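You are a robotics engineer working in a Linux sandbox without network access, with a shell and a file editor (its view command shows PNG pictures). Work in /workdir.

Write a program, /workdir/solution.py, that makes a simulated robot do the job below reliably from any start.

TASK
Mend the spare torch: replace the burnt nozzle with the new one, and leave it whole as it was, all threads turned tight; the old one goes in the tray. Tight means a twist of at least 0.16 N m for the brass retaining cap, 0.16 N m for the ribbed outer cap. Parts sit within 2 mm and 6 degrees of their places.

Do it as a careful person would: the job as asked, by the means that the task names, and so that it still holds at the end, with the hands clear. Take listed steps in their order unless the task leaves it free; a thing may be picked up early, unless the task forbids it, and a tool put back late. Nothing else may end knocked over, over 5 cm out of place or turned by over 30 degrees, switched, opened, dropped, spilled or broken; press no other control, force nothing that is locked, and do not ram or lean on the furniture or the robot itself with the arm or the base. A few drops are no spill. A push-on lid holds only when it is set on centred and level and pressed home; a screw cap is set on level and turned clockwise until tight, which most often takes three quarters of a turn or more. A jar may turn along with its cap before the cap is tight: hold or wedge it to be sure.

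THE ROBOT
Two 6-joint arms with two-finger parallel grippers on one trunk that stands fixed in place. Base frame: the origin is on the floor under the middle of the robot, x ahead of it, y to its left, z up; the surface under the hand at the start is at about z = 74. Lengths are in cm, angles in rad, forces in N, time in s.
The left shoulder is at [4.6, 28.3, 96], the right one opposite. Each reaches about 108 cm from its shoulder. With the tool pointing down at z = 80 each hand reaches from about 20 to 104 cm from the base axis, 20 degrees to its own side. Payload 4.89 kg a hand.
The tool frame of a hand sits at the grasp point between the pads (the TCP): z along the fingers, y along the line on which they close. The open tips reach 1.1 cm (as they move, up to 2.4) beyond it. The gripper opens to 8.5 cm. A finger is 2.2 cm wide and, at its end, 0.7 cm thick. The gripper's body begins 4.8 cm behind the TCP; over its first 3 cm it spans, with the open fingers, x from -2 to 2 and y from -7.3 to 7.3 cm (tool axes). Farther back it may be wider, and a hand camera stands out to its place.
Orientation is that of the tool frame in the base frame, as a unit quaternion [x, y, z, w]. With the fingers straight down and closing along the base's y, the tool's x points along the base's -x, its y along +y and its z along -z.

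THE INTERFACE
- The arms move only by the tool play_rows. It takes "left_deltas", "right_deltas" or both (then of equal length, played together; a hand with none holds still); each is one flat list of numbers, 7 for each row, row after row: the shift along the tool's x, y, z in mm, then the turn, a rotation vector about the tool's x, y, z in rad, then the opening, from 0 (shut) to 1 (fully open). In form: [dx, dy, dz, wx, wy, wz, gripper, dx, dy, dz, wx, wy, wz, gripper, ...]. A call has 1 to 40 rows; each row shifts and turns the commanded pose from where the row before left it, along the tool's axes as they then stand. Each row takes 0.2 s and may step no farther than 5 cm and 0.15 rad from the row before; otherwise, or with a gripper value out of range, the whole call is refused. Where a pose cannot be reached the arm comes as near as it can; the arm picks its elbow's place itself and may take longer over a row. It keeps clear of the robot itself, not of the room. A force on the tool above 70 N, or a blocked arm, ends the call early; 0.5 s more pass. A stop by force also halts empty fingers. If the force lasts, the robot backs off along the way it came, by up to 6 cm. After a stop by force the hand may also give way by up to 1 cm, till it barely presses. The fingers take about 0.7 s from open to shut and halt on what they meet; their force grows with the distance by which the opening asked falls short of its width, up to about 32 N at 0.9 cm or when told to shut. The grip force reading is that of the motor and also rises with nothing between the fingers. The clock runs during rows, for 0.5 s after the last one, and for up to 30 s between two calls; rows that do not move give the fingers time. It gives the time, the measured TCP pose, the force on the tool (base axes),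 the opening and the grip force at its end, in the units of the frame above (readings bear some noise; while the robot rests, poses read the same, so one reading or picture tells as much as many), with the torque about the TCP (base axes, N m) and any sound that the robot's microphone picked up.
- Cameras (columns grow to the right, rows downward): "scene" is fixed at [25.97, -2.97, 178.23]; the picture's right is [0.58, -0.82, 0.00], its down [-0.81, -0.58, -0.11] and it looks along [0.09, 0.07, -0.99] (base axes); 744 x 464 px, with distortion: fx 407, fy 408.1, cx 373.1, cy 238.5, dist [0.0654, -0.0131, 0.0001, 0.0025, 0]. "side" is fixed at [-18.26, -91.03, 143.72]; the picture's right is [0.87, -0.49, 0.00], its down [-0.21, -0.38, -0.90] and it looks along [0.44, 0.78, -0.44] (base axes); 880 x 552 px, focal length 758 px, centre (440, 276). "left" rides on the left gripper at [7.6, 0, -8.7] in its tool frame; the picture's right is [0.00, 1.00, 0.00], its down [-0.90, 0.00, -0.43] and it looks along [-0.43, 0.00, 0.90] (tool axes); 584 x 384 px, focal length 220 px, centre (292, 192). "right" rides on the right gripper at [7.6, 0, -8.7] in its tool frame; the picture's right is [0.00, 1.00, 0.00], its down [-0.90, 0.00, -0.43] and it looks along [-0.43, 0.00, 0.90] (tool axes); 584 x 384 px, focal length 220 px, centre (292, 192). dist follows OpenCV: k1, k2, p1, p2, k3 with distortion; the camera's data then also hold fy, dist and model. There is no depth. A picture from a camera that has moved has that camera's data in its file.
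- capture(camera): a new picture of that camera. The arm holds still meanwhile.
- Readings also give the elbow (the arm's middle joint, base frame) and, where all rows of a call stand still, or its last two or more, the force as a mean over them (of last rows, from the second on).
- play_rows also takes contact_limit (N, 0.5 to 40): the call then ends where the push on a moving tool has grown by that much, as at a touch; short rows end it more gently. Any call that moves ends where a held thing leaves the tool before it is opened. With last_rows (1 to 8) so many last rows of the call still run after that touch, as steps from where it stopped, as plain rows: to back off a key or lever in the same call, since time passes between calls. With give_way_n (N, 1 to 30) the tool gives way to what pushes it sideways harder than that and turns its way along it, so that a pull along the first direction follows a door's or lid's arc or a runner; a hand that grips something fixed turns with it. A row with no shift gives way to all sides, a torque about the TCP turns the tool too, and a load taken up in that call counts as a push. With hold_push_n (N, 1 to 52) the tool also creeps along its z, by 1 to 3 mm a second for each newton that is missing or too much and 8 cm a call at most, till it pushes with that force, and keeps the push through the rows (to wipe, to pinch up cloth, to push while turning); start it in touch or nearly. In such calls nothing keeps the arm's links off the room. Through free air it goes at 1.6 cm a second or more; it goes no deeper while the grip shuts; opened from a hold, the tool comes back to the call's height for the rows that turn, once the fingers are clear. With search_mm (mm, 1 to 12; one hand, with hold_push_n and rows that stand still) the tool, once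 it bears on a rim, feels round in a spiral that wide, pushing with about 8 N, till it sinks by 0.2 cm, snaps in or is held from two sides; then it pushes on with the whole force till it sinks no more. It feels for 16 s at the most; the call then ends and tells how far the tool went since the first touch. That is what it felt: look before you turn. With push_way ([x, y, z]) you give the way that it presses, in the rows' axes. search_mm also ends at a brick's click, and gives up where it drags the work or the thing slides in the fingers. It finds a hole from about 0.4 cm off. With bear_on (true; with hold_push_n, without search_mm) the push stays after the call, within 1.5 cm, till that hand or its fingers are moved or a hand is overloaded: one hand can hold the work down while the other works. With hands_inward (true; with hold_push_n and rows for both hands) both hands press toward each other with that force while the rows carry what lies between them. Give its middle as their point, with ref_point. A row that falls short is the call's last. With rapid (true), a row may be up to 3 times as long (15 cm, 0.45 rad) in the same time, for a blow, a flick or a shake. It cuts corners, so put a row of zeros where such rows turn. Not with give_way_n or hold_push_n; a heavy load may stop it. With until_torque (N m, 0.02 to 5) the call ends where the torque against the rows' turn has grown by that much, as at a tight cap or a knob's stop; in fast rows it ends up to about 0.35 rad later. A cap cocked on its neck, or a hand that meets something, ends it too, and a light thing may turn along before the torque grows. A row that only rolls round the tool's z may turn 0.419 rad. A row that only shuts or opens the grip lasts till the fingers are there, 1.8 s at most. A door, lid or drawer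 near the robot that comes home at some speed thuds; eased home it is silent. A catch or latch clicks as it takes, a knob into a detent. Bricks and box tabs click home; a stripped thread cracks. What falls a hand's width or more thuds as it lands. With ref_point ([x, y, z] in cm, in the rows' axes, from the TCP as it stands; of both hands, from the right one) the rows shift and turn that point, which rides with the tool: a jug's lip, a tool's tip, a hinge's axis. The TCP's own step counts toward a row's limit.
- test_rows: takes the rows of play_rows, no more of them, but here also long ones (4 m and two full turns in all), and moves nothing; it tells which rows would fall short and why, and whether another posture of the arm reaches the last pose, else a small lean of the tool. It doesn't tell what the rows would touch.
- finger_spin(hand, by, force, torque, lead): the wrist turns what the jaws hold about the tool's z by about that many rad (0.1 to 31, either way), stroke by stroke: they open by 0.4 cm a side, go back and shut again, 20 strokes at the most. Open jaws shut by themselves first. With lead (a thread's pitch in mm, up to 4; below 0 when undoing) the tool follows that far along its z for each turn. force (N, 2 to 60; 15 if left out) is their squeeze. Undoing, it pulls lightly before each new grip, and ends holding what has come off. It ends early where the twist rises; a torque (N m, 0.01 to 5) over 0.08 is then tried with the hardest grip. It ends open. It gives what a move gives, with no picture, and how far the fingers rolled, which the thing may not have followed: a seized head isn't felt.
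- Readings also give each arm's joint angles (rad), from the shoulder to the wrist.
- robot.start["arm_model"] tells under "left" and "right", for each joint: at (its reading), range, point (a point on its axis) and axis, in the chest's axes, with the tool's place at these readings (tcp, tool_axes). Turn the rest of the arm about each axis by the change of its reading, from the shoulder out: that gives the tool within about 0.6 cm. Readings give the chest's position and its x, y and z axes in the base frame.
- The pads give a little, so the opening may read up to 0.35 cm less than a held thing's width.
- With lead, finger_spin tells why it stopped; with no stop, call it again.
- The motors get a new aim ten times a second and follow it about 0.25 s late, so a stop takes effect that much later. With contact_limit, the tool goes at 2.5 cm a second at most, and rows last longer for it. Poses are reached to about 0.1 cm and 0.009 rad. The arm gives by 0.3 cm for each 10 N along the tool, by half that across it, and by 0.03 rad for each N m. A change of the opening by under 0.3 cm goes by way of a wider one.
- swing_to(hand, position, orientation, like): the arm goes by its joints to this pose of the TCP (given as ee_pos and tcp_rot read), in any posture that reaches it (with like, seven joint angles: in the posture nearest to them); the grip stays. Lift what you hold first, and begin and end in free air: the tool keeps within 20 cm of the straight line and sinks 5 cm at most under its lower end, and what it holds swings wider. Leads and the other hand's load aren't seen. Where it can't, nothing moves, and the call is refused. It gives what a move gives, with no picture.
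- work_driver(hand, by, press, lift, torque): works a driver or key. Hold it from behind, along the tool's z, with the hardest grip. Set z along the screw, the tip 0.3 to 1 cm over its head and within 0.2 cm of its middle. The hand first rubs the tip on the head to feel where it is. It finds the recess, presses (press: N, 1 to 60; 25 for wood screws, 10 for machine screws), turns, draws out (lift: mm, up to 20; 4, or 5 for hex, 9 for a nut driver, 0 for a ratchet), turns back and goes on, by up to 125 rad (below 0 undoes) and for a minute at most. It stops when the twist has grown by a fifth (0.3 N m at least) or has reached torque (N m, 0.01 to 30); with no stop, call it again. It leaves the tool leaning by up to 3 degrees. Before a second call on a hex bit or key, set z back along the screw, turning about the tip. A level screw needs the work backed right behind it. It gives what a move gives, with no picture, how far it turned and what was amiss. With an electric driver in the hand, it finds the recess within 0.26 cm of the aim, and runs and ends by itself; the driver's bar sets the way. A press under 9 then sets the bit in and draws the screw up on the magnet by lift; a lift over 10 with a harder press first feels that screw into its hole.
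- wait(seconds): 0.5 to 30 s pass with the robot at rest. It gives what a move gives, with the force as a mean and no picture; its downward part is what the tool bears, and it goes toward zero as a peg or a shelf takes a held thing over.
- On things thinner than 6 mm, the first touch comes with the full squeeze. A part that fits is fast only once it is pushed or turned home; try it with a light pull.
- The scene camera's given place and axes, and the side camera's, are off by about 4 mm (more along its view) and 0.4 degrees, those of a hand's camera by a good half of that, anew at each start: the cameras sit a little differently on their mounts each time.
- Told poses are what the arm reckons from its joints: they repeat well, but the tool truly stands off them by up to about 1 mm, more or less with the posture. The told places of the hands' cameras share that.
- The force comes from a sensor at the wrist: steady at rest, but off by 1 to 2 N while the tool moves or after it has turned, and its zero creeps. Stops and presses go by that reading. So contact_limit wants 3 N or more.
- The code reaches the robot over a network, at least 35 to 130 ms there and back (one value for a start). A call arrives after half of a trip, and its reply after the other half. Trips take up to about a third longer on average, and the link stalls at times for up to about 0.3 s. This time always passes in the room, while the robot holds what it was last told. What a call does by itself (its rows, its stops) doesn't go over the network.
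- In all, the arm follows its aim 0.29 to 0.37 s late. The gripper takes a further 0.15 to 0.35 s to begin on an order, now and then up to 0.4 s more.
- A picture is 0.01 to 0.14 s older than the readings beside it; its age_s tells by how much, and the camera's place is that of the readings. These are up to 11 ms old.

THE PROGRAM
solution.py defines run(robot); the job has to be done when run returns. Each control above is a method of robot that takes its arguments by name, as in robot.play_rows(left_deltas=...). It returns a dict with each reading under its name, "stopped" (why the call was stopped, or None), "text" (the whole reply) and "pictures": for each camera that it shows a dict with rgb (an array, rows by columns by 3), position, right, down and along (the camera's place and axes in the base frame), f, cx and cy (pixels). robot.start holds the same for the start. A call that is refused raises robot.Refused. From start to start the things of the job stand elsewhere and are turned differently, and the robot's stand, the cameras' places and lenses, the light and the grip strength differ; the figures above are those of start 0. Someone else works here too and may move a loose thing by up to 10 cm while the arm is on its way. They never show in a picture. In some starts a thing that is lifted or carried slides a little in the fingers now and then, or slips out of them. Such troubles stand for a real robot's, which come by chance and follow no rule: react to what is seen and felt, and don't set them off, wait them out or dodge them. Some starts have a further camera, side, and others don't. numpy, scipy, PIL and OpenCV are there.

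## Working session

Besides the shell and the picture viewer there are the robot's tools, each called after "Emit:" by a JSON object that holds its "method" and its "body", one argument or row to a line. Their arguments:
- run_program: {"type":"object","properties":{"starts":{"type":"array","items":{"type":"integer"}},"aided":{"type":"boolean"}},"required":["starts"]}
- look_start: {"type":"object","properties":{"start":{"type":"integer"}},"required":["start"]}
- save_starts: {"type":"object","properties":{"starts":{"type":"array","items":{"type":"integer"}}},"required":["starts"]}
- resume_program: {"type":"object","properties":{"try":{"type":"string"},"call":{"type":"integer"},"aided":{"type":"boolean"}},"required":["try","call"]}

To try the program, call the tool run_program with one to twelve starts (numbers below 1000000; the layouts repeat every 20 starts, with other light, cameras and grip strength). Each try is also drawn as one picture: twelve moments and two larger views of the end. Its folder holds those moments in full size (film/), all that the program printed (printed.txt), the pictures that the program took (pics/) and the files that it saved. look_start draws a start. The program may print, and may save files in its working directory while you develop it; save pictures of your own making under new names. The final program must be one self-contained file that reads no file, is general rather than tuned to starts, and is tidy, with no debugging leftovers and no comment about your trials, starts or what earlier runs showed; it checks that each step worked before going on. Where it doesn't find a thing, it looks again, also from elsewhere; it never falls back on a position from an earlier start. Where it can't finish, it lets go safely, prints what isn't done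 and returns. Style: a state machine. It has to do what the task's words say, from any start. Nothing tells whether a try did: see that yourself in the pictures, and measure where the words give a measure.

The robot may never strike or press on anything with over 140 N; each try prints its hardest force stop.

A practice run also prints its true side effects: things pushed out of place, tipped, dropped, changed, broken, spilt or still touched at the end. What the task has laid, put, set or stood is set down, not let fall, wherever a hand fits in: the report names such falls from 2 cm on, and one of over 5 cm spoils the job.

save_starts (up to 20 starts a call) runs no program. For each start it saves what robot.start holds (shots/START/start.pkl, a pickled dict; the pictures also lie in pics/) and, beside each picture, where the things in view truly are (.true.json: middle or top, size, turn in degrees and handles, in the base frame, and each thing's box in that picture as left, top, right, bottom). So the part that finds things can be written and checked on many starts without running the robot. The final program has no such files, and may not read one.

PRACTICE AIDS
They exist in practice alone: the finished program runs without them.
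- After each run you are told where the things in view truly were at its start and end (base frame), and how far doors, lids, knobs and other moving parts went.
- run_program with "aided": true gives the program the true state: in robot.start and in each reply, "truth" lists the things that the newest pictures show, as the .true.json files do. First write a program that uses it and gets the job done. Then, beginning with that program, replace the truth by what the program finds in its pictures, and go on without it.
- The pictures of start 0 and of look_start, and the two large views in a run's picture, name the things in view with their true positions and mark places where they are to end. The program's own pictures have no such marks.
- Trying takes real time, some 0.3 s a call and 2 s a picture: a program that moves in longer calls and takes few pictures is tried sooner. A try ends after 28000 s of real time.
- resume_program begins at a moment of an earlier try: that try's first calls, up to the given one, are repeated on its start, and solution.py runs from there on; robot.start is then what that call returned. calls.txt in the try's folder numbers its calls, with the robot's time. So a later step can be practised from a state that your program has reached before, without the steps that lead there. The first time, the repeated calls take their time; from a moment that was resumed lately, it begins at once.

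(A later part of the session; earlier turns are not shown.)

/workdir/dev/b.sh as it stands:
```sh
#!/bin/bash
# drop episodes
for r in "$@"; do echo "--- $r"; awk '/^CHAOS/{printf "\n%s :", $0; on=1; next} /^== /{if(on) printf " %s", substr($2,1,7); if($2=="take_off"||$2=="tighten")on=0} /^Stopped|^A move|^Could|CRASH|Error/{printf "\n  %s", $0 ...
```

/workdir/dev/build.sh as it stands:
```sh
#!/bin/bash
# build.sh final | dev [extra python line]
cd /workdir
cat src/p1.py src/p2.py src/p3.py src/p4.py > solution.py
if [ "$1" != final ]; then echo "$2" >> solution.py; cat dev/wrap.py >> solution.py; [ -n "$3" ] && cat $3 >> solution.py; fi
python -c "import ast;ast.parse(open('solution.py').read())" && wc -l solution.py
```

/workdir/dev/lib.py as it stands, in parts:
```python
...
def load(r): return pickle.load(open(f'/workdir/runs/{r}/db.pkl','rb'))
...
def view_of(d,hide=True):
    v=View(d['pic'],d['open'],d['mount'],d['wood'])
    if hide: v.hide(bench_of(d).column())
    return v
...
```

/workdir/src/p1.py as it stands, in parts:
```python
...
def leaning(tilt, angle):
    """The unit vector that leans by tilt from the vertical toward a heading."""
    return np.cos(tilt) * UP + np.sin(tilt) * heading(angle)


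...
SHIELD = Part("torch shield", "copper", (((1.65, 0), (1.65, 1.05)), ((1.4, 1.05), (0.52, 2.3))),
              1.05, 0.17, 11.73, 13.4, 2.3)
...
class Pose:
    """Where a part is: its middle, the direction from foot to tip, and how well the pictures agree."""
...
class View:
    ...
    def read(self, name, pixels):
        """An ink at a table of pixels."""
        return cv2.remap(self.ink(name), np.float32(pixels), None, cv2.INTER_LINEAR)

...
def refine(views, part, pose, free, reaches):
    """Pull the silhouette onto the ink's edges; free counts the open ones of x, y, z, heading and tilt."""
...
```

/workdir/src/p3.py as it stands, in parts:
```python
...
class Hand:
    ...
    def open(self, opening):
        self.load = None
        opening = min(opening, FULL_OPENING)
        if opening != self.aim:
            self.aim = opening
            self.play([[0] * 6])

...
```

```bash
cd /workdir && grep "^ *\.\(27[0-9]\|28[0-9]\) t" runs/019_start22/printed.txt | sed 's/ \+/ /g' | cut -c1-130; echo; grep "^ *\.\(26[6-9]\|27[0-1]\) t" runs/019_start21/printed.txt | sed 's/ \+/ /g' | cut -c1-170; echo; grep "^ *\.\(27[5-9]\|28[0]\|69[1-7]\) t" runs/020_start112/printed.txt | sed 's/ \+/ /g' | cut -c1-170
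```

```text
 .270 t449.3 n1 p[37.94 -5.04 84.35] b[-0. -0.] q7 1.43 op 3.87 F[-0.3 9. 2.3] Mz 0.15 part [38. -5. 84.1] t0 inhand [-0.12 -0.01 
 .271 t450.3 n1 p[37.94 -5.03 84.35] b[-0. -0.] q7 1.37 op 3.87 F[-0.4 9.2 2.4] Mz 0.21 part [38. -5. 84.1] t0 inhand [-0.11 -0.01
 .272 t451.3 n1 p[37.94 -5.03 84.35] b[-0. -0.] q7 1.31 op 3.87 F[-0.2 9.4 2.2] Mz 0.25 part [38. -5. 84.1] t0 inhand [-0.11 -0.01
 .273 t452.3 n1 p[37.94 -5.03 84.34] b[-0. -0.] q7 1.25 op 3.87 F[-0.3 9.7 2.7] Mz 0.29 part [38. -5. 84.1] t0 inhand [-0.11 -0. -
 .274 t453.4 n1 p[37.94 -5.03 84.34] b[-0. -0.] q7 1.19 op 3.87 F[-0.3 10.2 2.9] Mz 0.32 part [38. -5. 84.1] t0 inhand [-0.11 0. -
 .275 t454.8 n1 p[38.03 -5.1 84.36] b[-0. -0.] q7 1.18 op 5.31 F[2.5 7.8 1.9] Mz 0.07 part [38. -5. 84.1] t0 
 .276 t456.6 n5 p[37.99 -5.08 93.92] b[-0. -0.] q7 1.18 op 5.31 F[2.6 7.7 2. ] Mz 0.07 part [38. -5. 84.1] t0 
 .277 t458.2 n1 p[37.99 -5.08 93.92] b[-0. -0.] q7 1.18 op 8.52 F[2.7 7.5 2. ] Mz 0.07 part [ 35.6 -15.8 75.1] t0 
 .278 t461.4 n12 p[ 34.14 -14.13 91.86] b[-0. -0.] q7 0.01 op 8.52 F[ 5.3 15.3 4.4] Mz 0.18 part [ 35.6 -15.8 75.1] t0 
 .280 t463.4 n5 p[ 47.58 -14.83 92.01] b[-0. 0.] q7 -0.00 op 8.52 F[ 4.7 14.8 4.1] Mz 0.15 part [ 35.6 -15.8 75.1] t0 
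 .282 t465.9 n7 p[ 31.84 -27.38 91.95] b[-0. -0.] q7 0.00 op 8.52 F[ 6. 16.4 4.5] Mz 0.17 part [ 35.6 -15.8 75.1] t0 
 .285 t468.6 n1 p[ 31.85 -27.37 91.96] b[-0. -0.] q7 0.00 op 4.59 F[ 6. 16.5 4.5] Mz 0.18 part [ 35.6 -15.8 75.1] t0 
 .286 t473.2 n19 p[ 35.57 -15.9 93.96] b[0. 0.01] q7 2.20 op 4.59 F[1.2 2.6 0.9] Mz 0.03 part [ 35.6 -15.8 75.1] t0 
 .287 t475.0 n5 p[ 35.53 -15.9 81.89] b[-0. -0.01] q7 2.20 op 4.59 F[1.4 3.4 1.1] Mz 0.06 part [ 35.6 -15.8 75.1] t0 
 .289 t477.4 n7 {'con': 5.0} p[ 35.59 -15.98 79.2 ] b[0. 0.] q7 2.20 op 4.59 F[ 0. -0.1 -0.1] Mz 0.0 part [ 35.6 -15.8 75.1] t0 

 .266 t421.5 n1 p[44.1 12.62 76.79] b[0.49 0.28] q7 -2.54 op 2.31 F[-0.3 0. 0.1] Mz 0.02 part [43.5 12.3 75. ] t110 
 .267 t423.8 n8 p[44.08 12.57 93.94] b[0.49 0.28] q7 -2.54 op 2.31 F[ 0.1 -0.3 -0.9] Mz -0.03 part [43.5 12.2 92.1] t110 inhand [-0.15 0.04 0.09] 
 .268 t429.4 n24 p[45.23 12.82 93.94] b[0.73 0.4 ] q7 0.38 op 2.31 F[ 0. 10.6 -9.5] Mz 1.05 part [43.6 12. 93.3] t20 inhand [-0.13 0.06 0.05] 
 .269 t431.3 n6 p[45.25 12.88 79.9 ] b[0.71 0.41] q7 0.38 op 2.31 F[ 0. 10.7 -8.7] Mz 1.04 part [43.7 12. 79.2] t20 inhand [-0.19 0. 0.05] 
 .270 t433.4 n7 {'con': 4.0} p[45.21 12.91 77.16] b[0.72 0.4 ] q7 0.38 op 2.31 F[ 0.1 0.4 -0.7] Mz 0.05 part [43.6 12. 76.5] t20 inhand [-0.12 -0.01 0.08] 
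 .271 t435.1 n7 {'con': 4.0} p[45.2 12.9 76.56] b[0.72 0.4 ] q7 0.38 op 2.31 F[-0.1 -0.2 0. ] Mz 0.01 part [43.6 12. 75.9] t20 inhand [-0.13 -0.01 0.07] STOP row 5 (left 

 .275 t451.9 n7 {'con': 5.0} p[51.39 -0.43 76.73] b[0.32 0.47] q7 -1.91 op 3.72 F[-0.1 -0.2 -0.5] Mz 0.0 part [51. -1. 75.] t110 
 .276 t453.5 n1 p[51.38 -0.43 76.73] b[0.32 0.47] q7 -1.91 op 2.32 F[-0.5 0.1 -0.3] Mz 0.04 part [51. -1. 75.] t110 
 .277 t455.9 n8 p[51.4 -0.38 93.96] b[0.32 0.47] q7 -1.91 op 2.32 F[-0.2 -0.5 -1.1] Mz -0.01 part [51. -0.9 92.2] t110 inhand [-0.12 -0.04 0.04] 
 .278 t462.5 n29 p[45.69 48.6 93.87] b[0.06 0.82] q7 0.41 op 2.32 F[ 6.6 -5.9 -18. ] Mz -0.78 part [45.6 46.8 93.2] t20 inhand [-0.11 -0.05 0.08] 
 .279 t464.5 n6 p[45.76 48.64 79.98] b[0.05 0.82] q7 0.41 op 2.32 F[ 5.9 -5.7 -18. ] Mz -0.68 part [45.7 46.9 79.3] t20 inhand [-0.15 -0.05 0.03] 
 .280 t466.7 n7 {'con': 4.0} p[45.78 48.66 77.11] b[0.06 0.82] q7 0.40 op 2.32 F[-0.1 0.2 -0.5] Mz 0.03 part [45.7 46.9 76.5] t20 inhand [-0.09 -0.05 0.01] 
 .691 t1128.0 n12 p[ 39.98 -12.1 91.96] b[0. 0.] q7 -0.00 op 8.47 F[-5.7 5.6 14.7] Mz -0.04 part [ 41.6 -13.9 76. ] t0 
 .693 t1129.9 n5 p[ 53.54 -11.42 91.98] b[-0. 0.] q7 0.00 op 8.47 F[-5.7 5.3 13.9] Mz -0.06 part [ 41.6 -13.9 76. ] t0 
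 .695 t1132.3 n7 p[ 38.96 -25.46 91.92] b[-0. -0.] q7 0.00 op 8.47 F[-5.8 5.9 15.3] Mz -0.05 part [ 41.6 -13.9 76. ] t0 
 .697 t1135.0 n4 p[ 38.93 -25.45 98.01] b[-0. -0.] q7 0.00 op 8.47 F[-6.2 6. 15.1] Mz -0.06 part [ 41.6 -13.9 76. ] t0 
```

```bash
cd /workdir && grep "^ *\.\(6[4-8][0-9]\) t" runs/020_start112/printed.txt | sed 's/ \+/ /g; s/ b\[[^]]*\]//; s/inhand.*//; s/ t[0-9.]* n/ n/' | cut -c1-110 | head -42
```

```text
 .642 n1 p[48.02 11.7 91.92] q7 -0.00 op 6.54 F[-0.7 2.2 0.9] Mz 0.01 part [43.3 23.2 77.2] t0 
 .643 n5 p[43.33 23.32 93.95] q7 -0.00 op 6.54 F[-0.7 1.2 -0.2] Mz 0.0 part [43.3 23.2 77.2] t0 
 .644 n5 p[43.41 23.3 83.1 ] q7 0.00 op 6.54 F[-0.4 1.2 -0.2] Mz 0.01 part [43.3 23.2 77.2] t0 
 .646 n7 {'con': 5.0} p[43.08 23.38 80.24] q7 0.00 op 6.54 F[0.1 0.3 0.2] Mz 0.01 part [43.3 23.2 77.2] t0 
 .647 n7 {'con': 5.0} p[43.16 23.28 77.59] q7 -0.00 op 6.54 F[-0.7 -0.3 0.1] Mz 0.0 part [43.3 23.2 77.2] t0 
 .648 n1 p[43.16 23.28 77.64] q7 -0.00 op 5.17 F[-0.4 -0.2 -0.3] Mz 0.0 part [43.3 23.2 77.2] t0 
 .649 n8 p[43.22 23.32 93.96] q7 -0.01 op 5.17 F[-0.8 0. -1.4] Mz -0.03 part [43.4 23.3 93.6] t0 
 .650 n6 p[50.14 7.42 93.96] q7 0.00 op 5.17 F[-1.3 0.4 0. ] Mz -0.01 part [50.2 7.4 93.5] t1 
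 .652 n3 p[43.01 10.05 93.98] q7 -0.00 op 5.17 F[-0.6 -0.2 0.7] Mz -0.02 part [43.1 10. 93.6] t1 
 .653 n2 p[43.06 10.14 93.61] q7 0.00 op 5.17 F[-1. 0.8 0.4] Mz -0.01 part [43.2 10.1 93.2] t0 
 .654 n7 {'con': 4.0} p[43.05 10.02 91.65] q7 0.01 op 5.17 F[-0.1 -0.4 -0.4] Mz 0.0 part [43.2 10. 91.2] t0 
 .655 n7 {'con': 4.0} p[43.12 10.09 89.56] q7 -0.01 op 5.17 F[ 0.2 0.2 -0.8] Mz -0.02 part [43.2 10. 89.2] t1 
 .656 n7 {'con': 4.0} p[42.95 10.12 87.62] q7 -0.00 op 5.17 F[ 0.1 0. -0.6] Mz 0.0 part [43.1 10.1 87.2] t1 
 .657 n7 {'con': 4.0} p[43.06 10.1 85.57] q7 0.00 op 5.17 F[-0.2 0.1 -0.9] Mz 0.0 part [43.2 10. 85.2] t0 
 .658 n7 {'con': 3.5} p[43.04 10.07 85.19] q7 0.00 op 5.17 F[-0.3 -0.3 -1.1] Mz -0.02 part [43.1 10. 84.8] t0 
 .659 n1 p[43.03 10.07 85.2 ] q7 -0.01 op 6.61 F[-0.1 -0.2 -0.2] Mz -0.02 part [43. 10. 84.3] t0 
 .660 n7 p[43.09 10.06 85.19] q7 2.80 op 6.61 F[ 4.6 -5.4 -13.1] Mz 0.03 part [43. 10. 84.3] t0 
 .661 n2 {'con': 8.0} p[43.03 10.17 84.62] q7 2.80 op 6.61 F[0. 0.3 0.1] Mz -0.01 part [43. 10. 84.3] t0 
 .662 n1 p[42.96 10.07 84.63] q7 2.80 op 5.05 F[-1.4 -2.9 2.3] Mz 0.0 part [43. 10. 84.3] t0 
 .663 n14 {'unt': 0.2} p[42.94 10.03 84.52] q7 -2.80 op 5.05 F[-9.2 6.1 23.7] Mz -0.03 part [43. 10. 84.2] t0 
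 .664 n1 p[42.94 10.03 84.52] q7 -2.80 op 6.57 F[-8.6 9. 21.4] Mz -0.06 part [43. 10. 84.2] t0 
 .665 n14 p[43.02 10.13 84.43] q7 2.81 op 6.57 F[-0.1 0. 0.4] Mz 0.0 part [43. 10. 84.2] t0 
 .666 n1 p[42.94 10.07 84.46] q7 2.81 op 5.17 F[-0.8 -3.2 0.2] Mz 0.0 part [43. 10. 84.2] t0 
 .667 n14 {'unt': 0.2} p[42.94 10.02 84.34] q7 -2.80 op 5.17 F[-8.7 2.4 21. ] Mz -0.04 part [43. 10. 84.1] t0 
 .668 n1 p[42.94 10.02 84.34] q7 -2.80 op 6.57 F[-8.3 8.6 20.7] Mz -0.06 part [43. 10. 84.1] t0 
 .669 n14 p[43.04 10.13 84.33] q7 2.80 op 6.57 F[ 0.2 -0.4 0. ] Mz 0.0 part [43. 10. 84.1] t0 
 .670 n1 p[42.97 10.06 84.39] q7 2.80 op 5.21 F[-1. -2.7 2.1] Mz 0.0 part [43. 10. 84.1] t0 
 .671 n14 {'unt': 0.2} p[42.96 10.04 84.25] q7 -2.80 op 5.21 F[-9.8 4.9 23.8] Mz -0.02 part [43. 10. 83.9] t0 
 .672 n1 p[42.96 10.04 84.25] q7 -2.80 op 6.61 F[-8.4 8.9 21.5] Mz -0.06 part [43. 10. 83.9] t0 
 .673 n1 p[42.96 10.04 84.25] q7 -2.80 op 6.61 F[-8.5 8.8 21.2] Mz -0.05 part [43. 10. 83.9] t0 
 .674 n14 p[42.98 10.15 84.15] q7 2.80 op 6.61 F[ 0.1 -0.1 -0.1] Mz 0.0 part [43. 10. 83.9] t0 
 .675 n1 p[42.96 10.06 84.2 ] q7 2.80 op 5.09 F[-3.6 -2.9 0. ] Mz -0.01 part [43. 10. 83.9] t0 
 .676 n4 {'unt': 0.2} p[43.06 10.1 84.14] q7 1.55 op 5.09 F[-1.1 1.3 4.3] Mz 0.02 part [43. 10. 83.9] t0 
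 .677 n1 p[43.06 10.1 84.14] q7 1.55 op 6.54 F[-2.2 1.8 4.2] Mz -0.01 part [43. 10. 83.9] t0 
 .678 n1 p[43.06 10.1 84.15] q7 1.55 op 5.09 F[-2.2 2. 4.5] Mz -0.01 part [43. 10. 83.9] t0 
 .679 n1 p[43.07 10.09 84.14] q7 1.42 op 5.09 F[-1.8 1.5 5. ] Mz 0.01 part [43. 10. 83.9] t0 
 .680 n1 p[43.07 10.08 84.14] q7 1.29 op 5.09 F[0.5 1.4 6. ] Mz 0.01 part [43. 10. 83.9] t0 
 .681 n1 p[43.08 10.07 84.14] q7 1.17 op 5.09 F[1. 1.1 6.4] Mz 0.06 part [43. 10. 83.9] t0 
 .682 n1 p[43.08 10.07 84.14] q7 1.11 op 5.09 F[0.2 1.4 6.8] Mz 0.08 part [43. 10. 83.9] t0 
 .683 n1 p[43.08 10.07 84.14] q7 1.05 op 5.09 F[-0.2 -1.6 7.3] Mz 0.13 part [43. 10. 83.9] t0 
 .684 n1 p[43.09 10.06 84.14] q7 0.99 op 5.09 F[-0.1 -1.4 7.7] Mz 0.17 part [43. 10. 83.9] t0 
 .685 n1 p[43.09 10.06 84.14] q7 0.93 op 5.09 F[-0.5 -1.8 7.3] Mz 0.2 part [43. 10. 83.9] t0 
```

```bash
cd /workdir && dev/build.sh dev "CHAOS_P=0.45; CHAOS_SEED=2" dev/chaos.py
```

```text
1525 solution.py
```

Emit:
{"method": "run_program", "body": {
  "starts": [201,203,204,206,216,207,202,209,211,214],
  "aided": true
}}

```text
start 201: the program ran to its end; ended at 397 s after 259 calls; force stops 0; side effects: none; picture: runs/021_start201/film.png
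truly, at the start (base frame, cm): new nozzle middle [42.2, 13.1, 75.0], turned -146.0 degrees; torch shield middle [43.0, 0.0, 86.9], turned -90.0 degrees; ribbed outer cap middle [43.0, 0.0, 83.9], turned -90.0 degrees; tip tray top [45.5, -26.3, 74.4], turned -109.0 degrees; torch leaflet middle [67.9, -6.5, 87.3], turned -92.0 degrees; red guide post middle [73.6, -48.8, 78.3], turned -90.0 degrees; blue heel post middle [62.8, -48.8, 76.7], turned -90.0 degrees; black rest button middle [57.4, -48.8, 76.3], turned -90.0 degrees; nozzle peg board middle [43.0, 23.0, 75.0], turned -67.0 degrees; tray middle [45.5, -26.3, 75.4], turned -109.0 degrees; blue heel post middle [68.2, -54.2, 76.7], turned -90.0 degrees; black rest button middle [62.8, -54.2, 76.3], turned -90.0 degrees; brass locating pin middle [57.4, -54.2, 77.0], turned -90.0 degrees; spare torch head middle [43.0, 0.0, 79.6], turned -90.0 degrees; post rack middle [65.5, -54.2, 74.9], turned -90.0 degrees; red guide post middle [73.6, -59.6, 78.3], turned -90.0 degrees
truly, at the end (base frame, cm): new nozzle middle [55.9, 29.8, 75.6], turned 122.0 degrees; torch shield middle [41.6, -11.0, 75.2], turned 16.0 degrees; brass retaining cap middle [43.0, 0.0, 84.1], turned -90.0 degrees; ribbed outer cap middle [38.2, -12.5, 77.2], turned -61.0 degrees; burnt nozzle middle [43.0, 0.0, 85.8], turned -90.0 degrees; tip tray top [45.5, -26.3, 74.4], turned -109.0 degrees; tray middle [45.5, -26.3, 75.4], turned -109.0 degrees; spare torch head middle [43.0, 0.0, 79.6], turned -90.0 degrees; torch leaflet middle [67.9, -6.5, 87.3], turned -92.0 degrees; black rest button middle [57.4, -48.8, 76.3], turned -90.0 degrees; blue heel post middle [62.8, -48.8, 76.7], turned -90.0 degrees; brass locating pin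 middle [57.4, -54.2, 77.0], turned -90.0 degrees; black rest button middle [62.8, -54.2, 76.3], turned -90.0 degrees

start 203: the program ran to its end; ended at 1009 s after 650 calls; force stops 0; side effects: tip cap was dropped, not set down; tip cup was dropped, not set down; picture: runs/021_start203/film.png
truly, at the start (base frame, cm): new nozzle middle [40.4, 21.7, 75.0], turned -62.0 degrees; torch shield middle [38.0, 5.0, 86.9], turned -90.0 degrees; ribbed outer cap middle [38.0, 5.0, 83.9], turned -90.0 degrees; tip tray top [36.5, -18.2, 74.4], turned -85.0 degrees; torch leaflet middle [64.0, -0.8, 87.3], turned -85.0 degrees; nozzle peg board middle [41.9, 30.1, 75.0], turned -105.0 degrees; tray middle [36.5, -18.2, 75.4], turned -85.0 degrees; black rest button middle [52.4, -43.8, 76.3], turned -90.0 degrees; blue heel post middle [57.8, -43.8, 76.7], turned -90.0 degrees
truly, at the end (base frame, cm): new nozzle middle [38.0, 4.9, 85.8], turned -19.0 degrees; torch shield middle [38.0, 4.9, 86.9], turned -130.0 degrees; ribbed outer cap middle [38.0, 5.0, 83.9], turned -20.0 degrees; burnt nozzle middle [36.4, -18.4, 76.0], turned 173.0 degrees; tip tray top [36.5, -18.2, 74.4], turned -85.0 degrees; tray middle [36.5, -18.2, 75.4], turned -85.0 degrees; black rest button middle [52.4, -43.8, 76.3], turned -90.0 degrees; brass locating pin middle [52.4, -49.2, 77.0], turned -90.0 degrees; blue heel post middle [57.8, -43.8, 76.7], turned -90.0 degrees; black rest button middle [52.4, -54.6, 76.3], turned -90.0 degrees; black rest button middle [57.8, -49.2, 76.3], turned -90.0 degrees; post rack middle [60.5, -49.2, 74.9], turned -90.0 degrees; brass locating pin middle [57.8, -54.6, 77.0], turned -90.0 degrees; spare torch head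 middle [38.0, 5.0, 79.6], turned -90.0 degrees; blue heel post middle [63.2, -49.2, 76.7], turned -90.0 degrees; red guide post middle [68.6, -43.8, 78.3], turned -90.0 degrees

start 204: the program ran to its end; ended at 837 s after 554 calls; force stops 0; side effects: none; picture: runs/021_start204/film.png
truly, at the start (base frame, cm): new nozzle middle [41.3, 11.0, 76.1], turned 148.0 degrees; torch shield middle [48.0, -10.0, 86.9], turned -90.0 degrees; ribbed outer cap middle [48.0, -10.0, 83.9], turned -90.0 degrees; tip tray top [42.1, -28.6, 74.4], turned -65.0 degrees; tray middle [42.1, -28.6, 75.4], turned -65.0 degrees; black rest button middle [62.4, -58.8, 76.3], turned -90.0 degrees; blue heel post middle [67.8, -58.8, 76.7], turned -90.0 degrees; torch leaflet middle [71.8, -11.4, 87.3], turned -74.0 degrees; brass locating pin middle [62.4, -64.2, 77.0], turned -90.0 degrees; nozzle peg board middle [42.3, 11.3, 75.0], turned -86.0 degrees; black rest button middle [67.8, -64.2, 76.3], turned -90.0 degrees; red guide post middle [78.6, -58.8, 78.3], turned -90.0 degrees; spare torch head middle [48.0, -10.0, 79.6], turned -90.0 degrees; blue heel post middle [73.2, -64.2, 76.7], turned -90.0 degrees; post rack middle [70.5, -64.2, 74.9], turned -90.0 degrees; black rest button middle [62.4, -69.6, 76.3], turned -90.0 degrees
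truly, at the end (base frame, cm): new nozzle middle [48.0, -10.0, 85.8], turned 33.0 degrees; torch shield middle [47.3, -10.8, 86.9], turned -82.0 degrees; brass retaining cap middle [48.0, -10.0, 84.1], turned 106.0 degrees; ribbed outer cap middle [60.2, 23.3, 77.2], turned -15.0 degrees; burnt nozzle middle [42.2, -28.6, 76.0], turned -105.0 degrees; tip tray top [42.1, -28.6, 74.4], turned -65.0 degrees; spare torch head middle [48.0, -10.0, 79.6], turned -90.0 degrees; torch leaflet middle [71.8, -11.4, 87.3], turned -74.0 degrees; tray middle [42.1, -28.6, 75.4], turned -65.0 degrees; nozzle peg board middle [42.3, 11.3, 75.0], turned -86.0 degrees

start 206: the program ran to its end; ended at 1122 s after 724 calls; force stops 0; side effects: none; picture: runs/021_start206/film.png
truly, at the start (base frame, cm): new nozzle middle [27.9, 18.9, 75.0], turned -114.0 degrees; torch shield middle [38.0, -5.0, 86.9], turned -90.0 degrees; ribbed outer cap middle [38.0, -5.0, 83.9], turned -90.0 degrees; tip tray top [37.8, -31.1, 74.4], turned -94.0 degrees; black rest button middle [52.4, -53.8, 76.3], turned -90.0 degrees; blue heel post middle [57.8, -53.8, 76.7], turned -90.0 degrees; tray middle [37.8, -31.1, 75.4], turned -94.0 degrees; brass locating pin middle [52.4, -59.2, 77.0], turned -90.0 degrees; red guide post middle [68.6, -53.8, 78.3], turned -90.0 degrees; black rest button middle [57.8, -59.2, 76.3], turned -90.0 degrees; torch leaflet middle [63.6, -8.4, 87.3], turned -80.0 degrees; blue heel post middle [63.2, -59.2, 76.7], turned -90.0 degrees; post rack middle [60.5, -59.2, 74.9], turned -90.0 degrees; black rest button middle [52.4, -64.6, 76.3], turned -90.0 degrees; brass locating pin middle [57.8, -64.6, 77.0], turned -90.0 degrees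; nozzle peg board middle [37.2, 14.3, 75.0], turned -104.0 degrees
truly, at the end (base frame, cm): new nozzle middle [38.1, -4.9, 85.8], turned -115.0 degrees; torch shield middle [38.0, -5.0, 86.9], turned 47.0 degrees; ribbed outer cap middle [38.0, -5.0, 83.9], turned -84.0 degrees; burnt nozzle middle [38.0, -31.2, 76.0], turned -104.0 degrees; tip tray top [37.8, -31.2, 74.4], turned -94.0 degrees; tray middle [37.8, -31.2, 75.4], turned -94.0 degrees; black rest button middle [52.4, -53.8, 76.3], turned -90.0 degrees; brass locating pin middle [52.4, -59.2, 77.0], turned -90.0 degrees; blue heel post middle [57.8, -53.8, 76.7], turned -90.0 degrees; black rest button middle [52.4, -64.6, 76.3], turned -90.0 degrees; black rest button middle [57.8, -59.2, 76.3], turned -90.0 degrees; brass locating pin middle [57.8, -64.6, 77.0], turned -90.0 degrees; post rack middle [60.5, -59.2, 74.9], turned -90.0 degrees; blue heel post middle [63.2, -59.2, 76.7], turned -90.0 degrees; spare torch head middle [38.0, -5.0, 79.6], turned -90.0 degrees; red guide post middle [68.6, -53.8, 78.3], turned -90.0 degrees

start 216: the program ran to its end; ended at 533 s after 381 calls; force stops 0; side effects: tip cap on the floor; picture: runs/021_start216/film.png
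truly, at the start (base frame, cm): new nozzle middle [29.2, 17.9, 75.0], turned -30.0 degrees; torch shield middle [43.0, -5.0, 86.9], turned -90.0 degrees; ribbed outer cap middle [43.0, -5.0, 83.9], turned -90.0 degrees; tip tray top [39.0, -19.9, 74.4], turned -86.0 degrees; torch leaflet middle [69.3, -10.3, 87.3], turned -72.0 degrees; nozzle peg board middle [41.1, 22.0, 75.0], turned -97.0 degrees; black rest button middle [57.4, -53.8, 76.3], turned -90.0 degrees; blue heel post middle [62.8, -53.8, 76.7], turned -90.0 degrees; red guide post middle [73.6, -53.8, 78.3], turned -90.0 degrees; tray middle [39.0, -19.9, 75.4], turned -86.0 degrees; spare torch head middle [43.0, -5.0, 79.6], turned -90.0 degrees; brass locating pin middle [57.4, -59.2, 77.0], turned -90.0 degrees; black rest button middle [62.8, -59.2, 76.3], turned -90.0 degrees
truly, at the end (base frame, cm): swirl ring middle [43.0, -5.0, 84.1], turned -92.0 degrees; new nozzle middle [43.0, -5.0, 85.8], turned 177.0 degrees; torch shield middle [61.8, 29.7, 75.1], turned -49.0 degrees; ribbed outer cap middle [54.3, 24.1, 77.2], turned -16.0 degrees; burnt nozzle middle [39.1, -19.9, 76.0], turned -102.0 degrees; tip tray top [39.0, -19.9, 74.4], turned -86.0 degrees; tray middle [39.0, -19.9, 75.4], turned -86.0 degrees; spare torch head middle [43.0, -5.0, 79.6], turned -90.0 degrees; torch leaflet middle [69.3, -10.3, 87.3], turned -72.0 degrees; black rest button middle [57.4, -53.8, 76.3], turned -90.0 degrees

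start 207: the program ran to its end; ended at 733 s after 473 calls; force stops 0; side effects: none; picture: runs/021_start207/film.png
truly, at the start (base frame, cm): new nozzle middle [36.1, 31.5, 75.6], turned -147.0 degrees; torch shield middle [38.0, 0.0, 86.9], turned -90.0 degrees; ribbed outer cap middle [38.0, 0.0, 83.9], turned -90.0 degrees; tip tray top [43.1, -21.1, 74.4], turned -78.0 degrees; torch leaflet middle [66.5, -8.8, 87.3], turned -84.0 degrees; tray middle [43.1, -21.1, 75.4], turned -78.0 degrees; red guide post middle [68.6, -48.8, 78.3], turned -90.0 degrees; blue heel post middle [57.8, -48.8, 76.7], turned -90.0 degrees; black rest button middle [52.4, -48.8, 76.3], turned -90.0 degrees; blue heel post middle [63.2, -54.2, 76.7], turned -90.0 degrees; black rest button middle [57.8, -54.2, 76.3], turned -90.0 degrees; nozzle peg board middle [37.2, 16.6, 75.0], turned -87.0 degrees; brass locating pin middle [52.4, -54.2, 77.0], turned -90.0 degrees; spare torch head middle [38.0, 0.0, 79.6], turned -90.0 degrees
truly, at the end (base frame, cm): torch shield middle [38.0, 0.0, 86.9], turned 54.0 degrees; ribbed outer cap middle [38.0, 0.0, 83.9], turned 115.0 degrees; burnt nozzle middle [43.1, -21.2, 76.0], turned -100.0 degrees; tip tray top [43.1, -21.1, 74.4], turned -78.0 degrees; tray middle [43.1, -21.1, 75.4], turned -78.0 degrees; black rest button middle [52.4, -48.8, 76.3], turned -90.0 degrees; blue heel post middle [57.8, -48.8, 76.7], turned -90.0 degrees; brass locating pin middle [52.4, -54.2, 77.0], turned -90.0 degrees; black rest button middle [57.8, -54.2, 76.3], turned -90.0 degrees; black rest button middle [52.4, -59.6, 76.3], turned -90.0 degrees; post rack middle [60.5, -54.2, 74.9], turned -90.0 degrees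; blue heel post middle [63.2, -54.2, 76.7], turned -90.0 degrees; red guide post middle [68.6, -48.8, 78.3], turned -90.0 degrees; torch leaflet middle [66.6, -8.8, 87.3], turned -84.0 degrees; brass locating pin middle [57.8, -59.6, 77.0], turned -90.0 degrees; spare torch head middle [38.0, 0.0, 79.6], turned -90.0 degrees

start 202: the program ran to its end; ended at 353 s after 227 calls; force stops 0; side effects: none; picture: runs/021_start202/film.png
truly, at the start (base frame, cm): new nozzle middle [44.8, 8.3, 75.6], turned -55.0 degrees; torch shield middle [38.0, -5.0, 86.9], turned -90.0 degrees; ribbed outer cap middle [38.0, -5.0, 83.9], turned -90.0 degrees; tip tray top [40.5, -25.3, 74.4], turned -82.0 degrees; torch leaflet middle [65.4, 1.4, 87.3], turned -77.0 degrees; blue heel post middle [57.8, -53.8, 76.7], turned -90.0 degrees; black rest button middle [52.4, -53.8, 76.3], turned -90.0 degrees; red guide post middle [68.6, -53.8, 78.3], turned -90.0 degrees; brass locating pin middle [52.4, -59.2, 77.0], turned -90.0 degrees; black rest button middle [57.8, -59.2, 76.3], turned -90.0 degrees; nozzle peg board middle [37.1, 12.9, 75.0], turned -91.0 degrees; blue heel post middle [63.2, -59.2, 76.7], turned -90.0 degrees; spare torch head middle [38.0, -5.0, 79.6], turned -90.0 degrees; post rack middle [60.5, -59.2, 74.9], turned -90.0 degrees; brass locating pin middle [57.8, -64.6, 77.0], turned -90.0 degrees; black rest button middle [52.4, -64.6, 76.3], turned -90.0 degrees
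truly, at the end (base frame, cm): swirl ring middle [38.0, -5.0, 84.1], turned -90.0 degrees; new nozzle middle [44.8, 8.3, 75.6], turned -55.0 degrees; torch shield middle [49.1, 35.6, 75.1], turned -36.0 degrees; brass retaining cap middle [19.0, -28.5, 75.9], turned -162.0 degrees; ribbed outer cap middle [39.3, 24.1, 77.2], turned -12.0 degrees; burnt nozzle middle [38.0, -5.0, 85.8], turned -90.0 degrees; tip tray top [40.5, -25.3, 74.4], turned -82.0 degrees; nozzle peg board middle [37.1, 12.9, 75.0], turned -91.0 degrees

start 209: the program ran to its end; ended at 881 s after 555 calls; force stops 0; side effects: none; picture: runs/021_start209/film.png
truly, at the start (base frame, cm): new nozzle middle [31.5, 15.2, 75.6], turned -33.0 degrees; torch shield middle [43.0, -5.0, 86.9], turned -90.0 degrees; ribbed outer cap middle [43.0, -5.0, 83.9], turned -90.0 degrees; tip tray top [45.2, -28.9, 74.4], turned -89.0 degrees; torch leaflet middle [64.4, 2.9, 87.3], turned -92.0 degrees; tray middle [45.2, -28.9, 75.4], turned -89.0 degrees; spare torch head middle [43.0, -5.0, 79.6], turned -90.0 degrees; nozzle peg board middle [42.6, 13.1, 75.0], turned -117.0 degrees
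truly, at the end (base frame, cm): new nozzle middle [42.9, -4.9, 85.8], turned -49.0 degrees; torch shield middle [42.9, -4.9, 86.9], turned 124.0 degrees; ribbed outer cap middle [42.9, -4.9, 83.9], turned -46.0 degrees; burnt nozzle middle [45.3, -28.9, 76.0], turned -103.0 degrees; tip tray top [45.2, -28.9, 74.4], turned -89.0 degrees; tray middle [45.2, -28.9, 75.4], turned -89.0 degrees; black rest button middle [57.4, -53.8, 76.3], turned -90.0 degrees; blue heel post middle [62.8, -53.8, 76.7], turned -90.0 degrees; brass locating pin middle [57.4, -59.2, 77.0], turned -90.0 degrees; black rest button middle [62.8, -59.2, 76.3], turned -90.0 degrees; black rest button middle [57.4, -64.6, 76.3], turned -90.0 degrees; post rack middle [65.5, -59.2, 74.9], turned -90.0 degrees; spare torch head middle [42.9, -4.9, 79.6], turned -86.0 degrees; blue heel post middle [68.2, -59.2, 76.7], turned -90.0 degrees; brass locating pin middle [62.8, -64.6, 77.0], turned -90.0 degrees; red guide post middle [73.6, -53.8, 78.3], turned -90.0 degrees

start 211: the program ran to its end; ended at 976 s after 657 calls; force stops 0; side effects: tip cup was dropped, not set down; tip cap was dropped, not set down; picture: runs/021_start211/film.png
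truly, at the start (base frame, cm): new nozzle middle [42.8, 29.8, 75.6], turned -126.0 degrees; torch shield middle [48.0, 0.0, 86.9], turned -90.0 degrees; ribbed outer cap middle [48.0, 0.0, 83.9], turned -90.0 degrees; tip tray top [44.7, -23.9, 74.4], turned -98.0 degrees; nozzle peg board middle [43.2, 19.1, 75.0], turned -93.0 degrees; torch leaflet middle [76.1, 1.5, 87.3], turned -75.0 degrees; tray middle [44.7, -23.9, 75.4], turned -98.0 degrees; spare torch head middle [48.0, 0.0, 79.6], turned -90.0 degrees; black rest button middle [62.4, -48.8, 76.3], turned -90.0 degrees; blue heel post middle [67.8, -48.8, 76.7], turned -90.0 degrees
truly, at the end (base frame, cm): new nozzle middle [48.0, -0.1, 85.8], turned -166.0 degrees; torch shield middle [48.0, 0.0, 86.9], turned 95.0 degrees; ribbed outer cap middle [48.0, 0.0, 83.9], turned 127.0 degrees; burnt nozzle middle [44.7, -24.5, 76.0], turned -107.0 degrees; tip tray top [44.6, -24.4, 74.4], turned -95.0 degrees; tray middle [44.6, -24.4, 75.4], turned -95.0 degrees; black rest button middle [62.4, -48.8, 76.3], turned -90.0 degrees; brass locating pin middle [62.4, -54.2, 77.0], turned -90.0 degrees; blue heel post middle [67.8, -48.8, 76.7], turned -90.0 degrees; black rest button middle [62.4, -59.6, 76.3], turned -90.0 degrees; black rest button middle [67.8, -54.2, 76.3], turned -90.0 degrees; brass locating pin middle [67.8, -59.6, 77.0], turned -90.0 degrees; post rack middle [70.5, -54.2, 74.9], turned -90.0 degrees; spare torch head middle [48.0, 0.0, 79.6], turned -90.0 degrees; blue heel post middle [73.2, -54.2, 76.7], turned -90.0 degrees; red guide post middle [78.6, -48.8, 78.3], turned -90.0 degrees

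start 214: the program ran to its end; ended at 908 s after 631 calls; force stops 0; side effects: none; picture: runs/021_start214/film.png
truly, at the start (base frame, cm): new nozzle middle [41.7, 24.3, 76.1], turned -158.0 degrees; torch shield middle [38.0, 0.0, 86.9], turned -90.0 degrees; ribbed outer cap middle [38.0, 0.0, 83.9], turned -90.0 degrees; tip tray top [31.6, -26.2, 74.4], turned -111.0 degrees; torch leaflet middle [61.9, -1.9, 87.3], turned -74.0 degrees; nozzle peg board middle [38.4, 27.2, 75.0], turned -92.0 degrees
truly, at the end (base frame, cm): new nozzle middle [38.0, 0.1, 85.8], turned -136.0 degrees; torch shield middle [38.0, 0.0, 86.9], turned -71.0 degrees; ribbed outer cap middle [38.0, 0.0, 83.9], turned -40.0 degrees; burnt nozzle middle [31.6, -26.0, 76.0], turned 80.0 degrees; tip tray top [31.6, -26.2, 74.4], turned -111.0 degrees; tray middle [31.6, -26.2, 75.4], turned -111.0 degrees; black rest button middle [52.4, -48.8, 76.3], turned -90.0 degrees; brass locating pin middle [52.4, -54.2, 77.0], turned -90.0 degrees; blue heel post middle [57.8, -48.8, 76.7], turned -90.0 degrees; black rest button middle [52.4, -59.6, 76.3], turned -90.0 degrees; black rest button middle [57.8, -54.2, 76.3], turned -90.0 degrees; spare torch head middle [38.0, 0.0, 79.6], turned -90.0 degrees; post rack middle [60.5, -54.2, 74.9], turned -90.0 degrees; brass locating pin middle [57.8, -59.6, 77.0], turned -90.0 degrees; blue heel post middle [63.2, -54.2, 76.7], turned -90.0 degrees
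```

```bash
cd /workdir && dev/b.sh 021_start{201,204,216,202,209} | cut -c1-190; echo; grep "fit_part torch\|plan_turn\|   test " runs/021_start201/printed.txt | sed 's/ \+/ /g' | cut -c1-150 | tail -8; n=$(grep -n "^CHAOS" runs/021_start204/printed.txt | tail -1 | cut -d: -f1); tail -n +$n runs/021_start204/printed.txt | grep -v " pic \|find_slab" | sed 's/ \+/ /g; s/ b\[[^]]*\]//; s/ t[0-9.]* n/ n/' | cut -c1-130 | head -16
```

```text
--- 021_start201
shield from [-1.6 -15.8] -> [-1.3 -10.9 1.2] tilt 129 call 128 : find stand_u find stand_u find stand_u find stand_u find stand_u find stand_u find stand_u find stand_u find
 Stopped: no headway in STAND_UP.
--- 021_start204
brass from [-0.1 -0.0] -> [-0.0 0.0 10.6] tilt 0 call 165 : probe_t take_of
new from [2.8 -1.5] -> [1.2 9.4 1.] tilt 110 call 266 : find stand_u find stand_u find pick_up put_on settle find pick_up put_on tighten
shield from [0.0 -0.1] -> [-0.7 -0.6 13.] tilt 30 call 445 : probe_t take_of
 Stopped: no headway in TAKE_OFF.
--- 021_start216
 SLIP brass retaining: find pick_up
brass from [-1.6 10.9] -> [-56.8 27.4 -72.] tilt 98 call 312 : find probe_t find find find
 Stopped: the brass is not to be seen.
--- 021_start202
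 SLIP shield: probe_t take_of
brass from [-0.3 -13.2] -> [-19.1 -23.4 1.9] tilt 102 call 169 : find probe_t find find find
 Stopped: the brass is not to be seen.
--- 021_start209
 SLIP brass retaining: find pick_up
brass from [-0.1 0.1] -> [0.0 0.2 10.6] tilt 0 call 262 : probe_t take_of
shield from [-1.0 14.4] -> [-6.2 17.7 1.7] tilt 129 call 393 : find stand_u find stand_u find pick_up put_on settle find pick_up put_on tighten

 plan_turnover merit 0.8 span 3.5/4.8 lean [-0. -0.] room 0.56 -> [44.8 36. ] tilt 132 head 88 lean [-0. -0.]
 fit_part torch shield: [ 41.59 -11.05 75.1 ] tilt 132 head -120 match 0.87 | true [ 41.6 -11. 75.2] t129
 plan_turnover merit 0.9 span 3.5/4.8 lean [-0. -0.] room 0.65 -> [50.8 36. ] tilt 132 head -60 lean [-0. -0.]
 fit_part torch shield: [ 41.59 -11.03 75.1 ] tilt 132 head -121 match 0.88 | true [ 41.6 -11. 75.2] t129
 plan_turnover merit 0.9 span 3.5/4.8 lean [-0. -0.] room 0.61 -> [50.8 36. ] tilt 132 head 119 lean [-0. -0.]
 fit_part torch shield: [ 41.58 -11.05 75.1 ] tilt 132 head -121 match 0.88 | true [ 41.6 -11. 75.2] t129
 plan_turnover merit 0.9 span 3.5/4.8 lean [-0. -0.] room 0.60 -> [50.8 36. ] tilt 132 head -31 lean [-0. -0.]
 fit_part torch shield: [ 41.58 -11.05 75.1 ] tilt 132 head -121 match 0.87 | true [ 41.6 -11. 75.2] t129
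CHAOS torch shield from [ 0.04 -0.14] -> [-0.74 -0.64 13. ] tilt 30 call 445
The torch shield is not in the fingers as it should be.
== recover [torch shield] t=680.9 call 445
 .446 n4 p[ 48.12 -10.2 93.97] q7 0.00 op 0.0 F[-0.2 0. -0.6] Mz 0.0 part [ 47.3 -10.7 87. ] t30 
 .447 n1 p[ 48.12 -10.2 93.97] q7 0.00 op 4.64 F[ 0. -0.1 -0.4] Mz 0.0 part [ 47.3 -10.7 87. ] t30 
== probe_torch [torch shield] t=683.9 call 447
 .448 n3 p[ 53.96 -14.85 93.89] q7 0.00 op 4.64 F[ 0.2 0.3 -1. ] Mz 0.0 part [ 47.3 -10.7 87. ] t30 
 .450 n1 p[ 53.96 -14.84 93.9 ] q7 0.00 op 8.52 F[ 0. -0.3 -1. ] Mz 0.0 part [ 47.3 -10.7 87. ] t30 
 .451 n3 p[ 48.01 -10.06 94.02] q7 0.00 op 8.52 F[ 0.6 0. -1. ] Mz 0.0 part [ 47.3 -10.7 87. ] t30 
 .452 n4 p[ 48.03 -10.07 94.01] q7 1.57 op 8.52 F[-0.9 1.5 -0.3] Mz -0.07 part [ 47.3 -10.7 87. ] t30 
 .453 n2 p[ 48.05 -10.09 91.69] q7 1.57 op 8.52 F[-0.6 1.7 -0.9] Mz -0.07 part [ 47.3 -10.7 87. ] t30 
 .454 n4 {'con': 6.0} p[ 47.92 -10.06 90.02] q7 1.57 op 8.52 F[ 0.3 -0.2 0.5] Mz 0.0 part [ 47.3 -10.7 87. ] t30 
 .455 n4 {'con': 6.0} p[ 48.04 -10.11 88.27] q7 1.57 op 8.52 F[-0.4 -0.4 -0.1] Mz -0.01 part [ 47.3 -10.7 87. ] t30 
 .456 n1 p[ 47.99 -10.06 88.4 ] q7 1.57 op 3.28 F[-3.4 1.3 2.7] Mz -0.02 part [ 47.3 -10.9 87. ] t31 
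 .457 n1 p[ 47.98 -10.06 88.4 ] q7 1.57 op 5.88 F[ 0. -0.1 0. ] Mz -0.02 part [ 47.3 -10.8 87. ] t31 
 .458 n4 p[ 48.06 -10.1 88.36] q7 0.00 op 5.88 F[ 0.1 -1.2 -0.1] Mz 0.07 part [ 47.3 -10.8 87. ] t31 
```

```bash
cd /workdir && grep "look_again" runs/021_start201/printed.txt | tail -4 | sed 's/ \+/ /g' | cut -c1-120; n=$(grep -n "^== stand_up \[torch" runs/021_start201/printed.txt | sed -n 2p | cut -d: -f1); tail -n +$n runs/021_start201/printed.txt | sed 's/ \+/ /g; s/ b\[[^]]*\]//; s/ t[0-9.]* n/ n/' | cut -c1-150 | head -10; echo; grep "^ *\.\(459\|46[0-9]\|47[0-6]\) t" runs/021_start204/printed.txt | sed 's/ \+/ /g; s/ b\[[^]]*\]//; s/ t[0-9.]* n/ n/; s/inhand[^]]*\]//' | cut -c1-130
```

```text
 look_again None shift None | true [ 41.6 -11. 75.2] t129
 look_again None shift None | true [ 41.6 -11. 75.2] t129
 look_again None shift None | true [ 41.6 -11. 75.2] t129
 look_again None shift None | true [ 41.6 -11. 75.2] t129
== stand_up [torch shield] t=234.7 call 160
 plan_turnover merit 0.9 span 3.5/4.8 lean [-0. -0.] room 0.61 -> [44.8 36. ] tilt 132 head 119 lean [-0. -0.]
 .163 n1 p[ 39.35 -22.92 91.91] q7 0.00 op 4.81 F[ 0. 0.2 -0.9] Mz -0.01 part [ 41.6 -11. 75.2] t129 
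 .164 n12 p[ 41.55 -10.7 93.91] q7 1.28 op 4.81 F[3.3 1.2 2. ] Mz 0.0 part [ 41.6 -11. 75.2] t129 
 .165 n5 p[ 41.62 -10.79 81.92] q7 1.28 op 4.81 F[3.4 0.9 1.5] Mz 0.03 part [ 41.6 -11. 75.2] t129 
 .166 pic 38
 look_again None shift None | true [ 41.6 -11. 75.2] t129
== find [torch shield] t=246.9 call 166
 .167 n6 p[ 41.65 -10.83 91.92] q7 1.28 op 4.81 F[2.6 1.6 0.8] Mz 0.01 part [ 41.6 -11. 75.2] t129 
 .168 n1 p[ 41.66 -10.83 91.91] q7 1.28 op 8.53 F[2.9 1.2 1. ] Mz 0.01 part [ 41.6 -11. 75.2] t129 

 .459 n1 p[ 47.76 -10.45 88.68] q7 0.00 op 3.16 F[-7.6 -9.2 5.8] Mz 0.1 part [ 47.4 -10.6 87.1] t25 
 .460 n1 p[ 47.74 -10.47 88.69] q7 0.00 op 5.97 F[ 0.6 -1.9 -0.5] Mz 0.08 part [ 47.3 -10.8 87. ] t32 
 .461 n3 p[ 48. -10.1 91.62] q7 0.01 op 5.97 F[ 0.6 -1.5 -0.2] Mz 0.06 part [ 47.3 -10.8 87. ] t32 
 .462 n2 p[ 47.74 -10.49 91.94] q7 -0.00 op 5.97 F[ 0.6 -1.4 -0.4] Mz 0.07 part [ 47.3 -10.8 87. ] t32 
 .463 n3 p[ 53.92 -14.96 94. ] q7 0.00 op 5.97 F[ 0.4 -1.9 -0.5] Mz 0.07 part [ 47.3 -10.8 87. ] t32 
 .465 n1 p[ 53.91 -14.95 94.01] q7 0.00 op 4.64 F[ 0. -1.7 -0.8] Mz 0.07 part [ 47.3 -10.8 87. ] t32 
 .466 n3 p[ 48.09 -10.02 93.94] q7 -0.00 op 4.64 F[ 0.5 -1.9 -0.2] Mz 0.07 part [ 47.3 -10.8 87. ] t32 
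 .467 n2 p[ 48.08 -10.04 91.59] q7 -0.01 op 4.64 F[ 0. -2.1 -0.2] Mz 0.07 part [ 47.3 -10.8 87. ] t32 
 .468 n4 {'con': 6.0} p[ 48.06 -10.15 89.93] q7 0.00 op 4.64 F[0. 0.1 0.7] Mz 0.02 part [ 47.3 -10.8 87. ] t32 
 .469 n4 {'con': 6.0} p[ 48. -10.06 88.2 ] q7 0.00 op 4.64 F[-0.4 -0.4 -0.1] Mz -0.01 part [ 47.3 -10.8 87. ] t32 
 .470 n1 p[ 47.79 -10.33 88.38] q7 -0.01 op 3.4 F[-5.8 -6.4 3.7] Mz 0.01 part [ 47.3 -10.7 87. ] t29 
 .471 n7 {'con': 8.0} p[ 47.72 -10.41 88.72] q7 0.00 op 3.13 F[-0.8 -0.5 1.4] Mz 0.0 part [ 47.5 -10.6 87.1] t23  STOP row 5 (left
 .472 n2 p[ 47.77 -10.39 88.72] q7 -0.00 op 3.13 F[-3.6 -1.5 7.2] Mz 0.02 part [ 47.5 -10.6 87.1] t22  
 .473 n1 p[ 47.77 -10.39 88.72] q7 -0.00 op 4.73 F[0.4 0. 0.4] Mz 0.0 part [ 47.3 -10.8 86.9] t31 
 .474 n3 p[ 47.81 -10.29 91.65] q7 -0.01 op 4.73 F[-0.2 -0.2 0.1] Mz -0.01 part [ 47.3 -10.8 86.9] t31 
 .475 n4 p[ 53.96 -14.82 94.01] q7 -0.00 op 4.73 F[-0.5 0.3 0.3] Mz 0.0 part [ 47.3 -10.8 86.9] t31 
```

```bash
cd /workdir && cat > /tmp/d.py <<'E'
exec(open('dev/lib.py').read())
DB=load('021_start201'); d=DB[38]; v=view_of(d); p=Pose(np.array([41.59,-11.05,75.1]),leaning(2.3,np.radians(-120)))
s=refine([v],SHIELD,p,2,(0.35,0.3,0.25,0.25)); print(s.middle-p.middle,s.match)
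im=np.ascontiguousarray(v.picture['rgb'][...,::-1]); im[v.sight==0]//=2
D2=load('021_start204'); k=[i for i,d in enumerate(D2) if d['tag'].startswith('probe_torch torch')][0]
im2=cv2.resize(np.ascontiguousarray(D2[k]['pic']['rgb'][20:150,227:357,::-1]),(384,384),interpolation=cv2.INTER_CUBIC)
cv2.imwrite('pics/m1.png',np.hstack([im,im2]))
E
python /tmp/d.py
```

```text
[-0.04  0.02  0.  ] 0.21703527867794037
```

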